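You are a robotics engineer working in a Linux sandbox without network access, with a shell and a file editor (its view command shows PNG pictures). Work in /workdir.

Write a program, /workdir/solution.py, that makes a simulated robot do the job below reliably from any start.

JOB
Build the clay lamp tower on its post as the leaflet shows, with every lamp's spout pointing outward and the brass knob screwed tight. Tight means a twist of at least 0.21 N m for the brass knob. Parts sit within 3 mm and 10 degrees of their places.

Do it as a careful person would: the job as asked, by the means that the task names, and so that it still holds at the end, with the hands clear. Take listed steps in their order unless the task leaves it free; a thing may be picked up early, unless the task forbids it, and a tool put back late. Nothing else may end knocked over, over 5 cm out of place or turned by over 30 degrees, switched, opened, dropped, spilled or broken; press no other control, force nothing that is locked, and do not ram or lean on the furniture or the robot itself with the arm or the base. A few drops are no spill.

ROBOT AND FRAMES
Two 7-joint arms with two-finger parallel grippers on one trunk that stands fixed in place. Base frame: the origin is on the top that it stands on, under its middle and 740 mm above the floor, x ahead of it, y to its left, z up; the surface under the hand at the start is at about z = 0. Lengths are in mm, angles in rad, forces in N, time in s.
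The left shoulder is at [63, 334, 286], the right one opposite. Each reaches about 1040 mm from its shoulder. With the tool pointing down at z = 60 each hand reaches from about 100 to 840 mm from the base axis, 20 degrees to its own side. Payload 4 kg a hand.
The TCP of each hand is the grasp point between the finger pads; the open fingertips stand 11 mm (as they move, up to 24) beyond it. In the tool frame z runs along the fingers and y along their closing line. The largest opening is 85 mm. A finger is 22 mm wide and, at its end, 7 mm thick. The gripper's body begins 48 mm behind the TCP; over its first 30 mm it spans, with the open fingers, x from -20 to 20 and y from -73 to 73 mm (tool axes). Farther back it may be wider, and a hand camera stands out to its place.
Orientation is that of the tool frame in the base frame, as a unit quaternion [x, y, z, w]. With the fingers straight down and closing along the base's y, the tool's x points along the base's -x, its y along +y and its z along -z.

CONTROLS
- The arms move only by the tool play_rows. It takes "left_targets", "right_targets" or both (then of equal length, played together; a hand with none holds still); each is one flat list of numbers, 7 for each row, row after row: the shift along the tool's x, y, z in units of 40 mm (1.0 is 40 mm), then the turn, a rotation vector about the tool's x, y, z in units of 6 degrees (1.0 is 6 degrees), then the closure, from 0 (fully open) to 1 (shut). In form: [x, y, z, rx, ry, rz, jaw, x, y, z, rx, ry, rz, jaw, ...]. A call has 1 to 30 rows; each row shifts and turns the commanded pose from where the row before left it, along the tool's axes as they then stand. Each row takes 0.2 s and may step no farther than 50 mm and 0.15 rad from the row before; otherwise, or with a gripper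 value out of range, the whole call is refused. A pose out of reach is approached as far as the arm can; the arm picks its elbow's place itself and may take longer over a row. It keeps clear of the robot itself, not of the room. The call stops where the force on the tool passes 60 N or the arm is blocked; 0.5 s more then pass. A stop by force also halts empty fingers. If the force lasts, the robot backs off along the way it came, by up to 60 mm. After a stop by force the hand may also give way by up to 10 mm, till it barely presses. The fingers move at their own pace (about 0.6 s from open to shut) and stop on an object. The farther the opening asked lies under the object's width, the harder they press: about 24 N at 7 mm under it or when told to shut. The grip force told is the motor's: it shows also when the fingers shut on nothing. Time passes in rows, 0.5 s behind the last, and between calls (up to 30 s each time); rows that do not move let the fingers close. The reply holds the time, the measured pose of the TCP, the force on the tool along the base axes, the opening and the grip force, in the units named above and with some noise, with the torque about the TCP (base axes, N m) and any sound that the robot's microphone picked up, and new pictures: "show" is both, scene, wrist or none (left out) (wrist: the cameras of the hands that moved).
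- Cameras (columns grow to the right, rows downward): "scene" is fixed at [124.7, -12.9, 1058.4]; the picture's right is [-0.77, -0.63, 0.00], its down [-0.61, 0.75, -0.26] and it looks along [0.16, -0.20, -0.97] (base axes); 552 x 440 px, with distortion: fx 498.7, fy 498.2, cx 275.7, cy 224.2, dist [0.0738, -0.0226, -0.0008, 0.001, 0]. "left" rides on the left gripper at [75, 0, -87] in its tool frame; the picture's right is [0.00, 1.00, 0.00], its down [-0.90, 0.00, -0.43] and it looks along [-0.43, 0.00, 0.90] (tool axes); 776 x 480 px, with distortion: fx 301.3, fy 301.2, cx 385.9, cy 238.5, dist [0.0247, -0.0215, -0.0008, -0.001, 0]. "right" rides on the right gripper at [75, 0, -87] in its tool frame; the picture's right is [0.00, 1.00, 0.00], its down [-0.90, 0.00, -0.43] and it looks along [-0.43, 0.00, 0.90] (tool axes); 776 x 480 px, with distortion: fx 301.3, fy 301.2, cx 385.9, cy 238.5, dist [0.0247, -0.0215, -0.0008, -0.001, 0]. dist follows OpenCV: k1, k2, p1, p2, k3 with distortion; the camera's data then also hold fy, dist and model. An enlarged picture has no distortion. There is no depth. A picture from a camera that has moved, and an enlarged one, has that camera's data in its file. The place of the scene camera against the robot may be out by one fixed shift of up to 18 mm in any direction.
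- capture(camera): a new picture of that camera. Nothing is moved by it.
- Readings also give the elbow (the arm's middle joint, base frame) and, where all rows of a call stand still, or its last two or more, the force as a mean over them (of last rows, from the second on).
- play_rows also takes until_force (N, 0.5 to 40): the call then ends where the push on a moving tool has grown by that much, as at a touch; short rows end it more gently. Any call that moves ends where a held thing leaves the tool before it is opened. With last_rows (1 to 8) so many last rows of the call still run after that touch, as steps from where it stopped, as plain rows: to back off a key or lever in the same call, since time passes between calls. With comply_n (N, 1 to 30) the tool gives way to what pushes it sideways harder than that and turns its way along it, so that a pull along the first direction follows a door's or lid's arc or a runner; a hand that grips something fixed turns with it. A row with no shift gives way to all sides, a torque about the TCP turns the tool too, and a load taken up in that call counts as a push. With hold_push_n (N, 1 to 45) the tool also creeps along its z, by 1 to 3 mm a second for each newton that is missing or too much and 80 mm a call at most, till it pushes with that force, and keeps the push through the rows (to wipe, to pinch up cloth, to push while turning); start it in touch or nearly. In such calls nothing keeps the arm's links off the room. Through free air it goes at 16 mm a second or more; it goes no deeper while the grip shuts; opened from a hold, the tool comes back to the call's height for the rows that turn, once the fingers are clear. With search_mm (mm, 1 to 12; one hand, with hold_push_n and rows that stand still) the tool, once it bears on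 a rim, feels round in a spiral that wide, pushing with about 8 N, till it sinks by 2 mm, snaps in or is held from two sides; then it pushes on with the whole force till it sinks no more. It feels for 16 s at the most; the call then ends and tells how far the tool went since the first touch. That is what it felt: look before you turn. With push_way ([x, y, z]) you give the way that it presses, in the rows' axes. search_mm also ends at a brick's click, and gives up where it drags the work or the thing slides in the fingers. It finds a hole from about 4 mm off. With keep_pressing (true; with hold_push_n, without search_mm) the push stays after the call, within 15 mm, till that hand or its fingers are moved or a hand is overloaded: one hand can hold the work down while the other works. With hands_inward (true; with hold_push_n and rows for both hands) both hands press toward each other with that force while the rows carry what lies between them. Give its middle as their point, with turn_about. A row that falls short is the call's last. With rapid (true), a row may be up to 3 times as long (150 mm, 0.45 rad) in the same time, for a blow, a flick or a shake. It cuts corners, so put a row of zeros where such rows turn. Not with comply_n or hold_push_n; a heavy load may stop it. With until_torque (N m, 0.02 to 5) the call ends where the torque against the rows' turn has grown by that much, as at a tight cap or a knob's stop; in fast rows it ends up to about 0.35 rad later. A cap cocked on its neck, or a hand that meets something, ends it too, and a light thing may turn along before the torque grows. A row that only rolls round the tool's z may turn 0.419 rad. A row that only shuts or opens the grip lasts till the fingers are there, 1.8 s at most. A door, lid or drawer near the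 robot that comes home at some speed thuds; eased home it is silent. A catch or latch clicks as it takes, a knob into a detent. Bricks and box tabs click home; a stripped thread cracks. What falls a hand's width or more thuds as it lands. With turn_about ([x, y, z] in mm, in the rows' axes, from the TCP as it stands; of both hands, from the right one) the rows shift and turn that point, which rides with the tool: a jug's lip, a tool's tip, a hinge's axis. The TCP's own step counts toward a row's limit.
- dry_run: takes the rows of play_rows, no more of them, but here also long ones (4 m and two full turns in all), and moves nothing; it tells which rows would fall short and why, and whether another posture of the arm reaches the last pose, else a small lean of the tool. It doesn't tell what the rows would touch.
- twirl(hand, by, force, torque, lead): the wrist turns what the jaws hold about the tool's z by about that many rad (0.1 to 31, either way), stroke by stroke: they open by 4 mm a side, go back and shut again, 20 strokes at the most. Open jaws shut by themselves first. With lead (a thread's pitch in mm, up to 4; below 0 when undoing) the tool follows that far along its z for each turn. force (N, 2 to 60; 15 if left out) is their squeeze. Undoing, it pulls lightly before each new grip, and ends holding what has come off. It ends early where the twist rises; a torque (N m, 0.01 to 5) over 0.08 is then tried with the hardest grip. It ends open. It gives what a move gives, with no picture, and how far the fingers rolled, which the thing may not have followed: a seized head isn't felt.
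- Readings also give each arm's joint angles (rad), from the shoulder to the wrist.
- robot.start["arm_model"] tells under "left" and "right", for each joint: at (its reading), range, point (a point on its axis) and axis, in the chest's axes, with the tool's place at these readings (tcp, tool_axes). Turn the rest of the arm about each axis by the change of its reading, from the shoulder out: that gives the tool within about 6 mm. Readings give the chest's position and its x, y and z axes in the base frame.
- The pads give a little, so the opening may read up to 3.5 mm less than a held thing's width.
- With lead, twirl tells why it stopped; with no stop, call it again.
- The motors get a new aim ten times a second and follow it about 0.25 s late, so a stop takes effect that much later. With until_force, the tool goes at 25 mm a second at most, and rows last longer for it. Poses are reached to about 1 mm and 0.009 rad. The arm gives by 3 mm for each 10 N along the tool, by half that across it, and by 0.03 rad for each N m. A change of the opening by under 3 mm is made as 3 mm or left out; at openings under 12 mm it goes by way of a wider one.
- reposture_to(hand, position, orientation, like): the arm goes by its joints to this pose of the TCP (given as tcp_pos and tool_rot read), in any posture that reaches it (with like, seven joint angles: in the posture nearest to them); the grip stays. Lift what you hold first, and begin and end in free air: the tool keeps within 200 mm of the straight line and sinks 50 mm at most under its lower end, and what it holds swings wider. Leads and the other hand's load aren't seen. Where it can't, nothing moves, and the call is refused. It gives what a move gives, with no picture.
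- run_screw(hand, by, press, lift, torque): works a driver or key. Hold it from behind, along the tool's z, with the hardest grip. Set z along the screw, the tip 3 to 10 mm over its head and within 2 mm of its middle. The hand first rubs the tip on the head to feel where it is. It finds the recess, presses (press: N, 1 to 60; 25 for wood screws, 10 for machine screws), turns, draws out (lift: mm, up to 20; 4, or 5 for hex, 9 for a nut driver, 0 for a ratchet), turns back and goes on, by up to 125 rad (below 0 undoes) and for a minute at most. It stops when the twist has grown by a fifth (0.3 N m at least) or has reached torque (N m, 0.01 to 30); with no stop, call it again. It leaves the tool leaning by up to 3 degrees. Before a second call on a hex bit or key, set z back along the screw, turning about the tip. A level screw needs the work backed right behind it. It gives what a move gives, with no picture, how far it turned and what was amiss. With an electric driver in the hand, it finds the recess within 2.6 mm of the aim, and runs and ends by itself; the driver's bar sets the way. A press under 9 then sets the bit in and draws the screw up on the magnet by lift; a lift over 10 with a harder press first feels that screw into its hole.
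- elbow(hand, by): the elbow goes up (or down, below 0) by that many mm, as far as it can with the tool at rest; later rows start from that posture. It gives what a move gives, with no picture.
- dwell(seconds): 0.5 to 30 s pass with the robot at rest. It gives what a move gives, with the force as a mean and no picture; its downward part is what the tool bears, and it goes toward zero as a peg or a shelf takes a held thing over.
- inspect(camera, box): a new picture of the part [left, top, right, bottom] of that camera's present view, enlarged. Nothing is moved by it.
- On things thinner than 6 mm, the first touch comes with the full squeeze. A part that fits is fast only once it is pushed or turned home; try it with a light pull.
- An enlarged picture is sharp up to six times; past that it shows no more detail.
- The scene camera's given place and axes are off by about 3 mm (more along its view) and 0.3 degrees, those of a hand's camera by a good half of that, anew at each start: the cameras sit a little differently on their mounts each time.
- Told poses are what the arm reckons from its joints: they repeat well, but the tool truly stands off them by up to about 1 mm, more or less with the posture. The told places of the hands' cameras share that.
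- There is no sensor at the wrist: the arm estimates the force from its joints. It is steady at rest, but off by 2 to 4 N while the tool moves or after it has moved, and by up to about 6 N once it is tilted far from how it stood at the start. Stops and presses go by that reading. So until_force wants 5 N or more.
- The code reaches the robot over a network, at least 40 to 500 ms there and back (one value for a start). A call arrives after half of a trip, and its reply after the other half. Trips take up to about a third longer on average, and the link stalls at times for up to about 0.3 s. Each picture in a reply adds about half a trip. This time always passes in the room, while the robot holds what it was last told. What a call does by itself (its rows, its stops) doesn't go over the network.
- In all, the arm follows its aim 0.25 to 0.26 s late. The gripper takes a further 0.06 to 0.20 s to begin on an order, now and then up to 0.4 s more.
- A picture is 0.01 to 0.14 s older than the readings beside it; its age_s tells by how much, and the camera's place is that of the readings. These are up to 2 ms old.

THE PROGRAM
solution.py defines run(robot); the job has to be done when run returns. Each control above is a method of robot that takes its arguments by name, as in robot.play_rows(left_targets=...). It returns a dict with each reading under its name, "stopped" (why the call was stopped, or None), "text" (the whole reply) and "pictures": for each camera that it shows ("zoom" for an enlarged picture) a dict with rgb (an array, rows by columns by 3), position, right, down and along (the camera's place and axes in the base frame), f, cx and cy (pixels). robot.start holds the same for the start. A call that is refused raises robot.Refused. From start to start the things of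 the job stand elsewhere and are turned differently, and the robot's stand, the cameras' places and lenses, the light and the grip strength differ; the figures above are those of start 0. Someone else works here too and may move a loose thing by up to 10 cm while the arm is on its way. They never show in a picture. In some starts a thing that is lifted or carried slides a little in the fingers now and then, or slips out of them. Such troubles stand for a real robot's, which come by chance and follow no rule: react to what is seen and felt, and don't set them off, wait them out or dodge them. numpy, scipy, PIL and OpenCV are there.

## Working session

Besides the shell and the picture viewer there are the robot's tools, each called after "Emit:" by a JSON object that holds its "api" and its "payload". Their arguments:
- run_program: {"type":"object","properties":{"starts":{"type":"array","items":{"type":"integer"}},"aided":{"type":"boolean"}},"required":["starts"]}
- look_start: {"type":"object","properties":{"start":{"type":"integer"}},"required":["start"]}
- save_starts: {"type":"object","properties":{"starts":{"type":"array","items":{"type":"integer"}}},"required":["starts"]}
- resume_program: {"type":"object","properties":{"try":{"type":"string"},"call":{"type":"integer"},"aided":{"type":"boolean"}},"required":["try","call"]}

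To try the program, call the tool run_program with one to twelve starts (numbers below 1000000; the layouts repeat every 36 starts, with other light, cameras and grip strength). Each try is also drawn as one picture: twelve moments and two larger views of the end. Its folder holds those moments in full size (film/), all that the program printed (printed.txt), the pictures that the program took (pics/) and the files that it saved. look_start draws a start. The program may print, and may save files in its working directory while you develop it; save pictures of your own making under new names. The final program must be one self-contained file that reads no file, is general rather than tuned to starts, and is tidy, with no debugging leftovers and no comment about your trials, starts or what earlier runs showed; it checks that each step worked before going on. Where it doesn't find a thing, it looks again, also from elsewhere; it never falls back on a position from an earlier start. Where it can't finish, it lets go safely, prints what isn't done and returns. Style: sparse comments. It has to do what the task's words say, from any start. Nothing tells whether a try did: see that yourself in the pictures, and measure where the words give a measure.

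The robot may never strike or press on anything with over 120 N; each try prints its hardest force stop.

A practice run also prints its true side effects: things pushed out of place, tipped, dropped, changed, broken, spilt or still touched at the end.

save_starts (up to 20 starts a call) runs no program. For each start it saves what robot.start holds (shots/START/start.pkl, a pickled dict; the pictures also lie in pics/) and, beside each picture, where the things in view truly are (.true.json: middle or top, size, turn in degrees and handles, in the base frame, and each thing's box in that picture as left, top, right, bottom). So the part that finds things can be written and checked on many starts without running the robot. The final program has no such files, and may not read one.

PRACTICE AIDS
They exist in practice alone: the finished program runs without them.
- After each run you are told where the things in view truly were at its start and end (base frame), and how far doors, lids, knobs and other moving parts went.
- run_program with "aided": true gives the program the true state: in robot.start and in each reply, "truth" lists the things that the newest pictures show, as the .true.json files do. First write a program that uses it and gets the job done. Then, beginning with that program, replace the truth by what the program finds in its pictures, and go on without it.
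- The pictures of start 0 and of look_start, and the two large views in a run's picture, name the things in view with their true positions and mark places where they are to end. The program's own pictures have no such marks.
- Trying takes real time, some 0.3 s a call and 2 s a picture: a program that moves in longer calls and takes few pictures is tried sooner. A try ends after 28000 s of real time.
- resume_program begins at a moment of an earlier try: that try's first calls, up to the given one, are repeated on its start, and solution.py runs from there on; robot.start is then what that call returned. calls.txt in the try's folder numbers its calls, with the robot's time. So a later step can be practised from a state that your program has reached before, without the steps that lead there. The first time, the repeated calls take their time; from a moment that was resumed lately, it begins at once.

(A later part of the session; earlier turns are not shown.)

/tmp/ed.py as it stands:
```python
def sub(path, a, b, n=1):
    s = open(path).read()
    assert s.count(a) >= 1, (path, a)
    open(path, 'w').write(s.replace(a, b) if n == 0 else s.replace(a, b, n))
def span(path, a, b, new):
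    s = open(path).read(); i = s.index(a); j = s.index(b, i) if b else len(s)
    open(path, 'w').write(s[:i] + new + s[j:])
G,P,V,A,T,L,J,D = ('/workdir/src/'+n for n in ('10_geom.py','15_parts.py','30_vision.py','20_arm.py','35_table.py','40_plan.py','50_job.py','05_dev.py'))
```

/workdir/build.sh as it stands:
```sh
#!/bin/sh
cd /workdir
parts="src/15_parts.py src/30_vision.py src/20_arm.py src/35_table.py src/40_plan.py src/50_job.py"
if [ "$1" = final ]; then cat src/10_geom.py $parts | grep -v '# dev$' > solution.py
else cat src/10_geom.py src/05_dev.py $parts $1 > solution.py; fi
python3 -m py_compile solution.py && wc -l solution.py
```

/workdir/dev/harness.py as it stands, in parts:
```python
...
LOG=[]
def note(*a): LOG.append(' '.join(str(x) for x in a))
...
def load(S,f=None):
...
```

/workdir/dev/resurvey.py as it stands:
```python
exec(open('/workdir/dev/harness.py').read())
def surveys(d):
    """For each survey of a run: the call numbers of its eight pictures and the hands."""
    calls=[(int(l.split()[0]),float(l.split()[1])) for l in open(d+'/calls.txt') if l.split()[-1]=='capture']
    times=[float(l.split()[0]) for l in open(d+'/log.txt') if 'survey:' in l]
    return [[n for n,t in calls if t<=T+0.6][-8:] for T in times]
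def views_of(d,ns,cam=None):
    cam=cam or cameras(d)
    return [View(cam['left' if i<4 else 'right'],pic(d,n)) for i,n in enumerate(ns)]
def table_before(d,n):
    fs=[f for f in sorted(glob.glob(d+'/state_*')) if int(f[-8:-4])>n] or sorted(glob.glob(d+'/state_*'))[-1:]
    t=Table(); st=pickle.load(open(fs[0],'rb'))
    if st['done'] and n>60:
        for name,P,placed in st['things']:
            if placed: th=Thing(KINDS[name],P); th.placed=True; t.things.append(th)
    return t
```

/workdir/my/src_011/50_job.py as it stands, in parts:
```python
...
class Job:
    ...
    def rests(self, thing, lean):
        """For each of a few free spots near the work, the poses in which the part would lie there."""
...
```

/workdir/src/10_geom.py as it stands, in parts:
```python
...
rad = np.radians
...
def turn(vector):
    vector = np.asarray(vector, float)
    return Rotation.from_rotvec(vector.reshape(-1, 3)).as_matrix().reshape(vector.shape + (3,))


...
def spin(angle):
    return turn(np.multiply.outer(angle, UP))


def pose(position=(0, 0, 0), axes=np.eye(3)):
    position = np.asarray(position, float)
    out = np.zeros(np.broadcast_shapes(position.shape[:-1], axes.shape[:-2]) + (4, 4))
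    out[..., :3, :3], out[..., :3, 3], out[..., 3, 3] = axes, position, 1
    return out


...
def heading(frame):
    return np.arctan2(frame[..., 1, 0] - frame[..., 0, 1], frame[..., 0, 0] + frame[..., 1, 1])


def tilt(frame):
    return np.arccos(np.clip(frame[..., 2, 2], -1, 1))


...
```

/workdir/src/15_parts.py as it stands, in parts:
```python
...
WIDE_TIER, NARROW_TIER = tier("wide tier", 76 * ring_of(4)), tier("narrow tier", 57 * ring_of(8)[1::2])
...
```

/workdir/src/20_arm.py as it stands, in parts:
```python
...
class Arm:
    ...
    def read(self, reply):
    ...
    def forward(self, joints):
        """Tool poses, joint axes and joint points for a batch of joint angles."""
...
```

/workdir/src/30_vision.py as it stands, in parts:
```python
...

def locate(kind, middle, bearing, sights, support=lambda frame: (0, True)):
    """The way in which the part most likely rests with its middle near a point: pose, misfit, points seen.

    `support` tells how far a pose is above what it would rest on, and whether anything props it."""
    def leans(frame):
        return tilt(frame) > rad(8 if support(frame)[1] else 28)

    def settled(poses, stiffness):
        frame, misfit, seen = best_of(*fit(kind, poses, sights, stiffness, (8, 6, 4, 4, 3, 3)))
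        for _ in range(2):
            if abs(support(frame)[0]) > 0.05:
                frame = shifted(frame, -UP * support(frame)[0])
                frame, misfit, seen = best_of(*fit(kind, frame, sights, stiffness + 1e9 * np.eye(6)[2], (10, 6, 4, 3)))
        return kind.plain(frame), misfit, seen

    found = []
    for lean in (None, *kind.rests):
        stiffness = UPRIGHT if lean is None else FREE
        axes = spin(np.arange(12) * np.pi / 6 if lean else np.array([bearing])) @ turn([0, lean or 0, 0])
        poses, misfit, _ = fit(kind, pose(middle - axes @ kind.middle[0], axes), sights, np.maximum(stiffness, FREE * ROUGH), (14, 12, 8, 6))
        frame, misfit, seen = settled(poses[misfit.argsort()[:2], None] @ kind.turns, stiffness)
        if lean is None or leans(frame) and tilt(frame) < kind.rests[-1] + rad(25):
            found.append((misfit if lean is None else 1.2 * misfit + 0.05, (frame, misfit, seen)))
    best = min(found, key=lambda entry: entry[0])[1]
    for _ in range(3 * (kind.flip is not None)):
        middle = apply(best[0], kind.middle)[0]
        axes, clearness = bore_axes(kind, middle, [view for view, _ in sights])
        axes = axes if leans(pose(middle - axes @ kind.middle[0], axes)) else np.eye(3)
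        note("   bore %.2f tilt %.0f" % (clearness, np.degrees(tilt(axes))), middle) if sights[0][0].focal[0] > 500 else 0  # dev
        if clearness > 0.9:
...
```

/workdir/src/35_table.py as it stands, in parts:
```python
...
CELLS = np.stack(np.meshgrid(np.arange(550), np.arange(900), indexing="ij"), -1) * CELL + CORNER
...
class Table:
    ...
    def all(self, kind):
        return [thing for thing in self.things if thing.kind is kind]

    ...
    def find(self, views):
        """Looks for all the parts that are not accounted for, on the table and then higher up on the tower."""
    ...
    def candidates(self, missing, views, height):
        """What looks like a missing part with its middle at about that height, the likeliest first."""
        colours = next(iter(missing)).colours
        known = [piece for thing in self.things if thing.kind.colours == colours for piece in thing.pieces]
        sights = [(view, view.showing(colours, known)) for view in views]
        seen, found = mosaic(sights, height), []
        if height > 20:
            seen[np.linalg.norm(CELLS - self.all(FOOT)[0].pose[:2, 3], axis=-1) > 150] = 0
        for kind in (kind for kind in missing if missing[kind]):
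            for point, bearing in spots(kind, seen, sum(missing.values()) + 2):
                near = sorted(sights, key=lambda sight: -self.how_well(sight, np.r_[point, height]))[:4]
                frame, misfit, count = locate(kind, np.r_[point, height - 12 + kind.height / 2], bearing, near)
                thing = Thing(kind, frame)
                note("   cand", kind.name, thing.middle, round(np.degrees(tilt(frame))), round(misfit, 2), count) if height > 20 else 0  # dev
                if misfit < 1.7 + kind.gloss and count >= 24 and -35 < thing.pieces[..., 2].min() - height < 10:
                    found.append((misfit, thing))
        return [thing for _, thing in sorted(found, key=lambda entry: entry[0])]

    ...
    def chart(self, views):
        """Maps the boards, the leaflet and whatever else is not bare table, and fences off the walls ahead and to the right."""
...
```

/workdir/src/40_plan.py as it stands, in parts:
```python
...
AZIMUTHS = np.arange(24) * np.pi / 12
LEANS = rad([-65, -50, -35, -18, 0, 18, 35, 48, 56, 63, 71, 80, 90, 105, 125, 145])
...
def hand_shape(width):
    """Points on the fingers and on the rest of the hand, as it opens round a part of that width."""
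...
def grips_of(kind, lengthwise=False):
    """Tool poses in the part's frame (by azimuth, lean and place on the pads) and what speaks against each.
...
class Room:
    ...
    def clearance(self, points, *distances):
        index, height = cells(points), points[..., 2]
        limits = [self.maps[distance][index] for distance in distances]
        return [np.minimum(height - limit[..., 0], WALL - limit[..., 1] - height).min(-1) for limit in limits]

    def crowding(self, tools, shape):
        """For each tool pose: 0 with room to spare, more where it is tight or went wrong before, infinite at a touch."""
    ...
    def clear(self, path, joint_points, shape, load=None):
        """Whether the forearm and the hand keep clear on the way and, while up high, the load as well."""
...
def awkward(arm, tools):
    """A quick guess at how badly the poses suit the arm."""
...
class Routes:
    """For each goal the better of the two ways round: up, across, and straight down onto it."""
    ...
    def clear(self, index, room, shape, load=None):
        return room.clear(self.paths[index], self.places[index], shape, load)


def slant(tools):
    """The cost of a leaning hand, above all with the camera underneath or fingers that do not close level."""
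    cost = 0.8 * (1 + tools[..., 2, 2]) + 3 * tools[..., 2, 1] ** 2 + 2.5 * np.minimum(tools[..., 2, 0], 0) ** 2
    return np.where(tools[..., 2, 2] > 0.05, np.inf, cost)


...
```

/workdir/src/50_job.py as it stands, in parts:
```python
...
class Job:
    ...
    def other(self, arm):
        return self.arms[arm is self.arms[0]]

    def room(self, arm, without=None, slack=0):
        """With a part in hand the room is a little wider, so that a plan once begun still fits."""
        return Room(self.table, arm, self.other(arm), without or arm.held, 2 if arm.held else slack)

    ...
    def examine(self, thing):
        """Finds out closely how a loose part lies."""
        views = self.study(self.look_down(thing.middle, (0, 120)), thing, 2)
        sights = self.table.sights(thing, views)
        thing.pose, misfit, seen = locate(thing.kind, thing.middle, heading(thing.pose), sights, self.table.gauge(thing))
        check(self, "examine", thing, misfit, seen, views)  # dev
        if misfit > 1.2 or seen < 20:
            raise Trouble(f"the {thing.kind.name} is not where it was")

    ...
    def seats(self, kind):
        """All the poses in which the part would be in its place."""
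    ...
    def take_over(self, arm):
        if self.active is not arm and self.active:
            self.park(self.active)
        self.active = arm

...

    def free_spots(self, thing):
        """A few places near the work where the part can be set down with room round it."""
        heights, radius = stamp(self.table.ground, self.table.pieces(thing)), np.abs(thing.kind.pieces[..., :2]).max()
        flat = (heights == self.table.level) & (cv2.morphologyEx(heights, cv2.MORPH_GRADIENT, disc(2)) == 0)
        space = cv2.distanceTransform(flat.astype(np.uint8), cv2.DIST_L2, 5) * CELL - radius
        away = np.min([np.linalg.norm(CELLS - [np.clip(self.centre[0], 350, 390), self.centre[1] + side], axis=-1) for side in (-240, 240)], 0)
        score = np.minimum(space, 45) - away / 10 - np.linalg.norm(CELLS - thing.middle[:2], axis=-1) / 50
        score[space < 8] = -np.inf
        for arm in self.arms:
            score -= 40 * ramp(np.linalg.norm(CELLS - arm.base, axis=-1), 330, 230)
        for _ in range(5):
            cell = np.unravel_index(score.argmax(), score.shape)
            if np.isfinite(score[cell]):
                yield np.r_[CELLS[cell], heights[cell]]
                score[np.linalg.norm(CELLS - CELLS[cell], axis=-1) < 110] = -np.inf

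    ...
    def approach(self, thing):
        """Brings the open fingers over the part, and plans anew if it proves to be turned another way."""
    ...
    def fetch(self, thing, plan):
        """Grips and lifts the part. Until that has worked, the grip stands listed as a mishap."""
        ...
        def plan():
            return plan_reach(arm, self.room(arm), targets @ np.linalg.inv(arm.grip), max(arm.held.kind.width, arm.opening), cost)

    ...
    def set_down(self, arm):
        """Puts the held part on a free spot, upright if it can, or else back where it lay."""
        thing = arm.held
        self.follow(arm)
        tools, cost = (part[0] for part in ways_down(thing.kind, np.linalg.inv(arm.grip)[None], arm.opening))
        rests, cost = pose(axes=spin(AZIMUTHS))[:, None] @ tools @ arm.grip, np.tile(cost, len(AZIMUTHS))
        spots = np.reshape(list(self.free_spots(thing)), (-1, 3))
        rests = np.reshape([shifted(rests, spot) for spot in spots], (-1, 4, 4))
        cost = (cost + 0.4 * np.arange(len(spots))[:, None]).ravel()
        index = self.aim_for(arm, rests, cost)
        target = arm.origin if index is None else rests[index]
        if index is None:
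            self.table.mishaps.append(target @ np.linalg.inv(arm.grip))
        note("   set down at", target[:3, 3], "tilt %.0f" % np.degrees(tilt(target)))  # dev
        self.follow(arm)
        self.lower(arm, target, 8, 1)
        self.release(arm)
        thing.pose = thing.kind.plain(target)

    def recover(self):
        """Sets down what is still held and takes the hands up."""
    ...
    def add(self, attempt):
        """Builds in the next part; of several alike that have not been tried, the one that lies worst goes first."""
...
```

View /workdir/my/a.png

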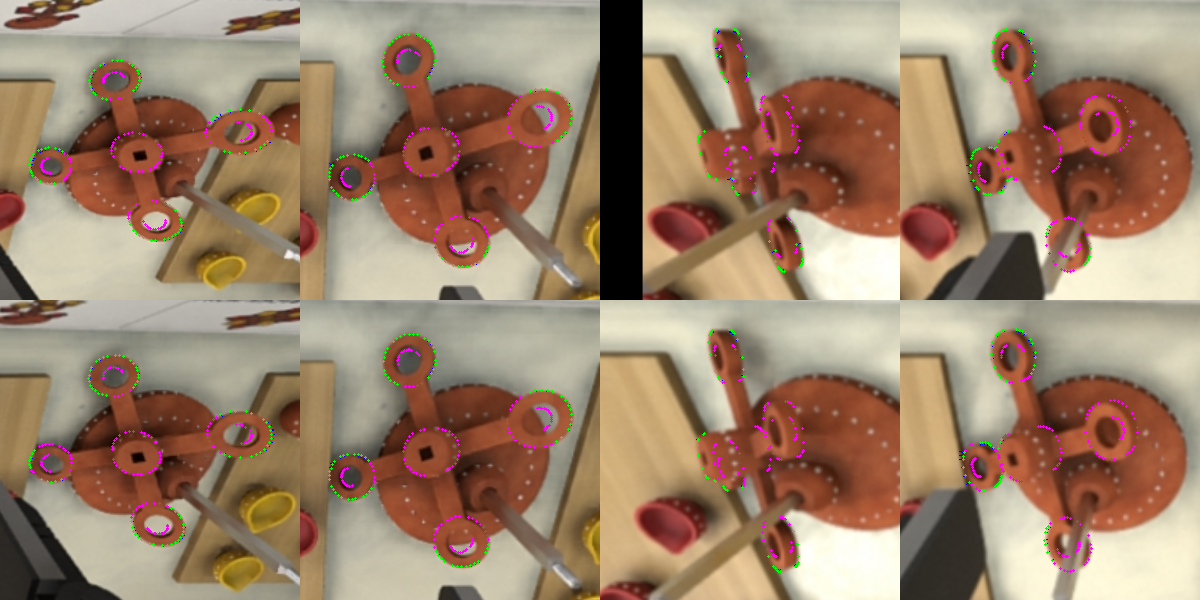

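```bash
cd /workdir && cat > /tmp/e4.py <<'EOF'
exec(open('/tmp/ed.py').read())
sub(V, "def locate(kind, middle, bearing, sights,", "def locate(kind, middle, guess, sights,")
sub(V, '''    `support` tells how far''', '''    `guess` holds the axes that it is thought to have. `support` tells how far''')
sub(V, '''        axes = spin(np.arange(12) * np.pi / 6 if lean else np.array([bearing])) @ turn([0, lean or 0, 0])
''', '''        axes = spin(np.arange(12) * np.pi / 6 if lean else heading(guess)[None]) @ turn([0, lean or 0, 0])
        axes = np.concatenate([axes, [guess]]) if lean == 0 else axes
''')
sub(V, "tilt(frame) < kind.rests[-1] + rad(25):", "tilt(frame) < max(kind.rests[-1], tilt(guess)) + rad(25):")
sub(T, "kind.height / 2], bearing, near)", "kind.height / 2], spin(bearing), near)")
sub(J, "locate(thing.kind, thing.middle, heading(thing.pose), sights", "locate(thing.kind, thing.middle, thing.pose[:3, :3], sights")
sub(J, '''    def free_spots(self, thing):
        """A few places near the work where the part can be set down with room round it."""
''', '''    def free_spots(self, thing, origin):
        """A few places beside the tower with room round them; for a part that stood well on one side, on the other."""
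''')
sub(J, '''        away = np.min([np.linalg.norm(CELLS - [np.clip(self.centre[0], 350, 390), self.centre[1] + side], axis=-1) for side in (-240, 240)], 0)
''', '''        sides = np.array([[np.clip(self.centre[0], 350, 390), self.centre[1] + side] for side in (-240, 240)])
        away = np.min([np.linalg.norm(CELLS - side, axis=-1) for side in sides
                       if tilt(origin) > 0.01 or np.linalg.norm(origin[:2, 3] - side) > 120], 0)
''')
sub(J, "self.free_spots(thing))", "self.free_spots(thing, arm.origin))")
EOF
python3 /tmp/e4.py && ./build.sh && grep -n "def locate" -A8 src/30_vision.py && cat > /tmp/t.py <<'EOF'
exec(open('/workdir/dev/resurvey.py').read())
def go(job,n):
    LOG.clear()
    for _ in range(n):
        for attempt in range(3):
            try: job.add(attempt); break
            except Trouble as e: note('TROUBLE',e); job.recover(); job.take_over(None)
    for l in LOG:
        if re.search('plan|TROUBLE|LIMIT|set down|reach',l): print('  ',l[:150])
    print([t.kind.name for t in job.done])
fs=sorted(glob.glob('runs/019_start28/state_*')); 
for f in fs[7:9]+fs[20:21]:
    job=load(28,f); print(f,len(job.done)); go(job,1)
go(job,7)
d='runs/019_start34'; job=load(34,sorted(glob.glob(d+'/state_*'))[-1]); t=job.table
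t.things=[x for x in t.things if x.kind is not WIDE_TIER]; views=views_of(d,surveys(d)[1]); t.find(views); t.chart(views); print(t.all(WIDE_TIER)[0].middle); go(job,1)
EOF
ls shots/34 shots/28 >/dev/null; OMP_NUM_THREADS=1 python3 /tmp/t.py
```

```text
1720 solution.py
216:def locate(kind, middle, guess, sights, support=lambda frame: (0, True)):
217-    """The way in which the part most likely rests with its middle near a point: pose, misfit, points seen.
218-
219-    `guess` holds the axes that it is thought to have. `support` tells how far a pose is above what it would rest on, and whether anything props it."""
220-    def leans(frame):
221-        return tilt(frame) > rad(8 if support(frame)[1] else 28)
222-
223-    def settled(poses, stiffness):
224-        frame, misfit, seen = best_of(*fit(kind, poses, sights, stiffness, (8, 6, 4, 4, 3, 3)))
runs/019_start28/state_0376.pkl 4
   plan red lamp left cost 5.6 direct tilt 0 lean -18 az -45 z 33 | world slant 18 toward 118
['short bead', 'wide tier', 'red lamp', 'red lamp', 'red lamp']
runs/019_start28/state_0419.pkl 5
   plan red lamp left cost 1.3 SHIFT w48 tilt 0 lean -18 az -165 z 27 | world slant 18 toward -2
      set down at [362.  20.  12.] tilt 0
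   plan red lamp right cost 3.5 direct tilt 0 lean 0 az 0 z 33 | world slant 0 toward 180
['short bead', 'wide tier', 'red lamp', 'red lamp', 'red lamp', 'red lamp']
runs/019_start28/state_0952.pkl 5
   plan red lamp left cost 0.7 SHIFT w48 tilt 0 lean 0 az 180 z 27 | world slant 0 toward 15
      set down at [362.  18.  12.] tilt 0
   plan red lamp right cost 0.8 SHIFT w48 tilt 0 lean 0 az 180 z 27 | world slant 0 toward -0
      set down at [353.9 490.9  17.2] tilt 35
   plan red lamp left cost 1.6 SHIFT w48 tilt 50 lean 56 az 0 z 26 | world slant 6 toward -105
      set down at [352. 484.  12.] tilt 0
   plan red lamp left cost 1.0 SHIFT w48 tilt 0 lean 0 az 165 z 27 | world slant 0 toward 75
      set down at [362.  18.  12.] tilt 0
   plan red lamp right cost 2.4 direct tilt 0 lean 0 az -135 z 33 | world slant 0 toward 60
['short bead', 'wide tier', 'red lamp', 'red lamp', 'red lamp', 'red lamp']
   plan tall bead right cost 2.1 direct tilt 0 lean 18 az 45 z 50 | world slant 18 toward 45
   plan narrow tier right cost 1.0 direct tilt 0 lean 0 az 0 z 39 | world slant 0 toward 9
   plan yellow lamp right cost 2.0 direct tilt 0 lean -18 az 15 z 33 | world slant 18 toward 96
   plan yellow lamp right cost 2.0 direct tilt 0 lean -18 az 165 z 33 | world slant 18 toward 15
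   plan yellow lamp right cost 1.8 direct tilt 0 lean 0 az 0 z 33 | world slant 0 toward -164
   plan yellow lamp right cost 1.7 direct tilt 0 lean 18 az 0 z 33 | world slant 18 toward 139
      no reach left 384 1 1 [-0.7  0.2  0.5  1.6 -0.1  1.4  1.3]
   plan brass knob right cost 10.1 SHIFT w30 tilt 100 lean 56 az 0 z 16 | world slant 44 toward -3
      set down at [337.1 -26.   20. ] tilt 38
   plan brass knob right cost 1.9 SHIFT w30 tilt 90 lean 63 az 0 z 21 | world slant 27 toward -0
      set down at [364. 458.  12.] tilt 0
   plan brass knob left cost 1.3 direct tilt 0 lean 0 az -75 z 28 | world slant 0 toward 30
['short bead', 'wide tier', 'red lamp', 'red lamp', 'red lamp', 'red lamp', 'tall bead', 'narrow tier', 'yellow lamp', 'yellow lamp', 'yellow lamp', 'yellow lamp', 'brass knob']
[ 416.5 -203.    52.5]
      no reach left 384 3 3 [ 0.3 -0.   0.9  1.8  0.   1.3  0.6]
   plan wide tier right cost 0.6 SHIFT w36 tilt 36 lean 18 az -150 z 36 | world slant 19 toward 56
      set down at [370.  36.  12.] tilt 0
   plan wide tier right cost 2.5 direct tilt 0 lean 48 az -135 z 34 | world slant 48 toward 105
['short bead', 'wide tier']
```

```bash
cd /workdir && cat > /tmp/t.py <<'EOF'
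exec(open('/workdir/dev/resurvey.py').read())
job=load(28,'runs/019_start28/state_0952.pkl'); th=job.thing
job.examine(th); plan=job.approach(th); job.fetch(th,plan); job.set_down(plan.arm); job.examine(th); job.take_over(None)
print(th.middle,np.degrees(heading(th.pose)),[a.at[:3,3] for a in job.arms],[a.joints for a in job.arms]); o=job.arms[0]; print(o.forward(o.joints[None])[2][0,[1,3,5]])
arm=job.arms[1]; room=job.room(arm,th); targets=job.seats(th.kind); print(targets[:,:3,3],np.degrees(heading(targets)))
shape,(grips,cost)=hand_shape(48),grips_of(th.kind); picks=th.pose@grips; places=targets[:,None,None,None]@grips
a=cost+slant(picks)+awkward(arm,picks); print('pick',np.isfinite(a).sum()); a[np.isfinite(a)]+=room.crowding(picks[np.isfinite(a)],shape); print(np.isfinite(a).sum())
t=a+slant(places)+awkward(arm,places); print(np.isfinite(t).sum()); t[np.isfinite(t)]+=room.crowding(places[np.isfinite(t)],shape); print(np.isfinite(t).sum())
best=np.argsort(t.min(-1),axis=None)[:160]; index=np.unravel_index(best[np.isfinite(t.min(-1).flat[best])],t.shape[:-1]); index+=(t.argmin(-1)[index],)
there=Routes(arm,arm.joints,arm.at,picks[index[1:]]); onward=Routes(arm,there.joints,picks[index[1:]],places[index])
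for i in range(len(index[0])):
    jp,path=onward.places[i],onward.paths[i]; fore=jp[:,[3]]+np.linspace(0,1,8)[:,None]*(jp[:,[5]]-jp[:,[3]])
    print(np.degrees([AZIMUTHS[index[1][i]],LEANS[index[2][i]]]).round(),'%.1f %.1f %.1f'%(t[index][i],there.cost[i],onward.cost[i]),there.clear(i,room,shape),'fore',np.flatnonzero(room.clearance(fore,45)[0]<50).tolist(),'hand',np.flatnonzero(~np.isfinite(room.crowding(path,shape))).tolist())
EOF
OMP_NUM_THREADS=1 python3 /tmp/t.py | head -60
```

```text
[362.   18.   24.5] 180.0 [array([220., 684., 325.]), array([ 367.6, -187.8,  325.9])] [array([-1.1,  0.2,  0.1,  1.6, -0. ,  1.4,  1.2]), array([ 1.5,  0.1,  1.2,  1.7, -0.1,  1.4, -0.3])]
[[ 55.3 332.5 285.9]
 [ 94.3 403.1 698.9]
 [219.9 684.  634.5]]
[[191.  227.4  70. ]] [168.8]
pick 3400
996
939
255
[225.   0.] 1.0 0.2 0.2 True fore [11, 12, 13, 14, 15, 16, 17, 18, 19, 20, 21] hand []
[210.  18.] 1.1 0.9 0.2 True fore [9, 10, 11, 12, 13, 14, 15, 16, 17, 18, 19, 20, 21] hand []
[225.  18.] 1.3 1.0 0.2 True fore [11, 12, 13, 14, 15, 16, 17, 18, 19, 20, 21] hand []
[210.  35.] 1.8 2.1 0.2 True fore [8, 9, 10, 11, 12, 13, 14, 15, 16, 17, 18, 19, 20, 21] hand [17, 18, 19]
[210.   0.] 1.8 0.2 0.2 True fore [10, 11, 12, 13, 14, 15, 16, 17, 18, 19, 20, 21] hand []
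[225.  35.] 2.2 inf 0.5 True fore [11, 12, 13, 14, 15, 16, 17, 18, 19, 20, 21] hand []
[45.  0.] 2.3 0.4 0.6 False fore [0, 1, 2, 3, 4, 5, 6] hand []
[0. 0.] 2.3 0.4 0.2 True fore [17, 18, 19, 20, 21] hand []
[135.   0.] 2.3 0.3 0.2 False fore [2, 3, 4, 5, 6, 7, 8, 9, 10, 11, 12, 13, 14, 15, 16, 17, 18, 19, 20, 21] hand []
[ 30. -18.] 2.4 0.5 0.6 False fore [0, 1, 2, 12, 13, 14, 15, 16, 17, 18, 19, 20, 21] hand []
[15.  0.] 2.5 0.6 0.2 True fore [19, 20, 21] hand []
[315.   0.] 2.8 0.3 0.2 True fore [16, 17, 18, 19, 20, 21] hand []
[150.   0.] 2.8 0.2 0.2 True fore [4, 5, 6, 7, 8, 9, 10, 11, 12, 13, 14, 15, 16, 17, 18, 19, 20, 21] hand []
[30.  0.] 2.8 0.4 0.6 False fore [0, 1, 2, 3, 4, 5, 6, 7, 8] hand []
[ 45. -18.] 2.9 0.5 0.6 False fore [0, 16, 17, 18, 19, 20, 21] hand []
[345.   0.] 3.9 0.4 0.2 True fore [17, 18, 19, 20, 21] hand [17, 18, 19, 20]
[210.  48.] 3.9 inf 0.6 True fore [7, 8, 9, 10, 11, 12, 13, 14, 15, 16, 17, 18, 19, 20, 21] hand [10, 11, 12, 17, 18, 19]
[330.   0.] 3.9 0.3 0.2 True fore [16, 17, 18, 19, 20, 21] hand [17, 18, 19, 20]
[ 30. -35.] 4.2 2.4 0.2 False fore [10, 11, 12, 13, 14, 15, 16, 17, 18, 19, 20, 21] hand [17, 18, 19]
[ 45. -35.] 4.8 inf inf True fore [9, 10, 11, 12, 13, 14, 15, 16, 17, 18, 19, 20, 21] hand []
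```

```bash
cd /workdir && cat build.sh && wc -l src/* && ls runs | tail -20 && cat /tmp/ed.py
```

```text
#!/bin/sh
cd /workdir
parts="src/15_parts.py src/30_vision.py src/20_arm.py src/35_table.py src/40_plan.py src/50_job.py"
if [ "$1" = final ]; then cat src/10_geom.py $parts | grep -v '# dev$' > solution.py
else cat src/10_geom.py src/05_dev.py $parts $1 > solution.py; fi
python3 -m py_compile solution.py && wc -l solution.py
   94 src/05_dev.py
   85 src/10_geom.py
   89 src/15_parts.py
  192 src/20_arm.py
  293 src/30_vision.py
  205 src/35_table.py
  225 src/40_plan.py
  537 src/50_job.py
 1720 total
018_start21
018_start22
018_start23
018_start26
018_start27
018_start29
018_start32
018_start8
019_start0
019_start1
019_start13
019_start14
019_start16
019_start2
019_start25
019_start28
019_start3
019_start30
019_start33
019_start34
def sub(path, a, b, n=1):
    s = open(path).read()
    assert s.count(a) >= 1, (path, a)
    open(path, 'w').write(s.replace(a, b) if n == 0 else s.replace(a, b, n))
def span(path, a, b, new):
    s = open(path).read(); i = s.index(a); j = s.index(b, i) if b else len(s)
    open(path, 'w').write(s[:i] + new + s[j:])
G,P,V,A,T,L,J,D = ('/workdir/src/'+n for n in ('10_geom.py','15_parts.py','30_vision.py','20_arm.py','35_table.py','40_plan.py','50_job.py','05_dev.py'))
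```

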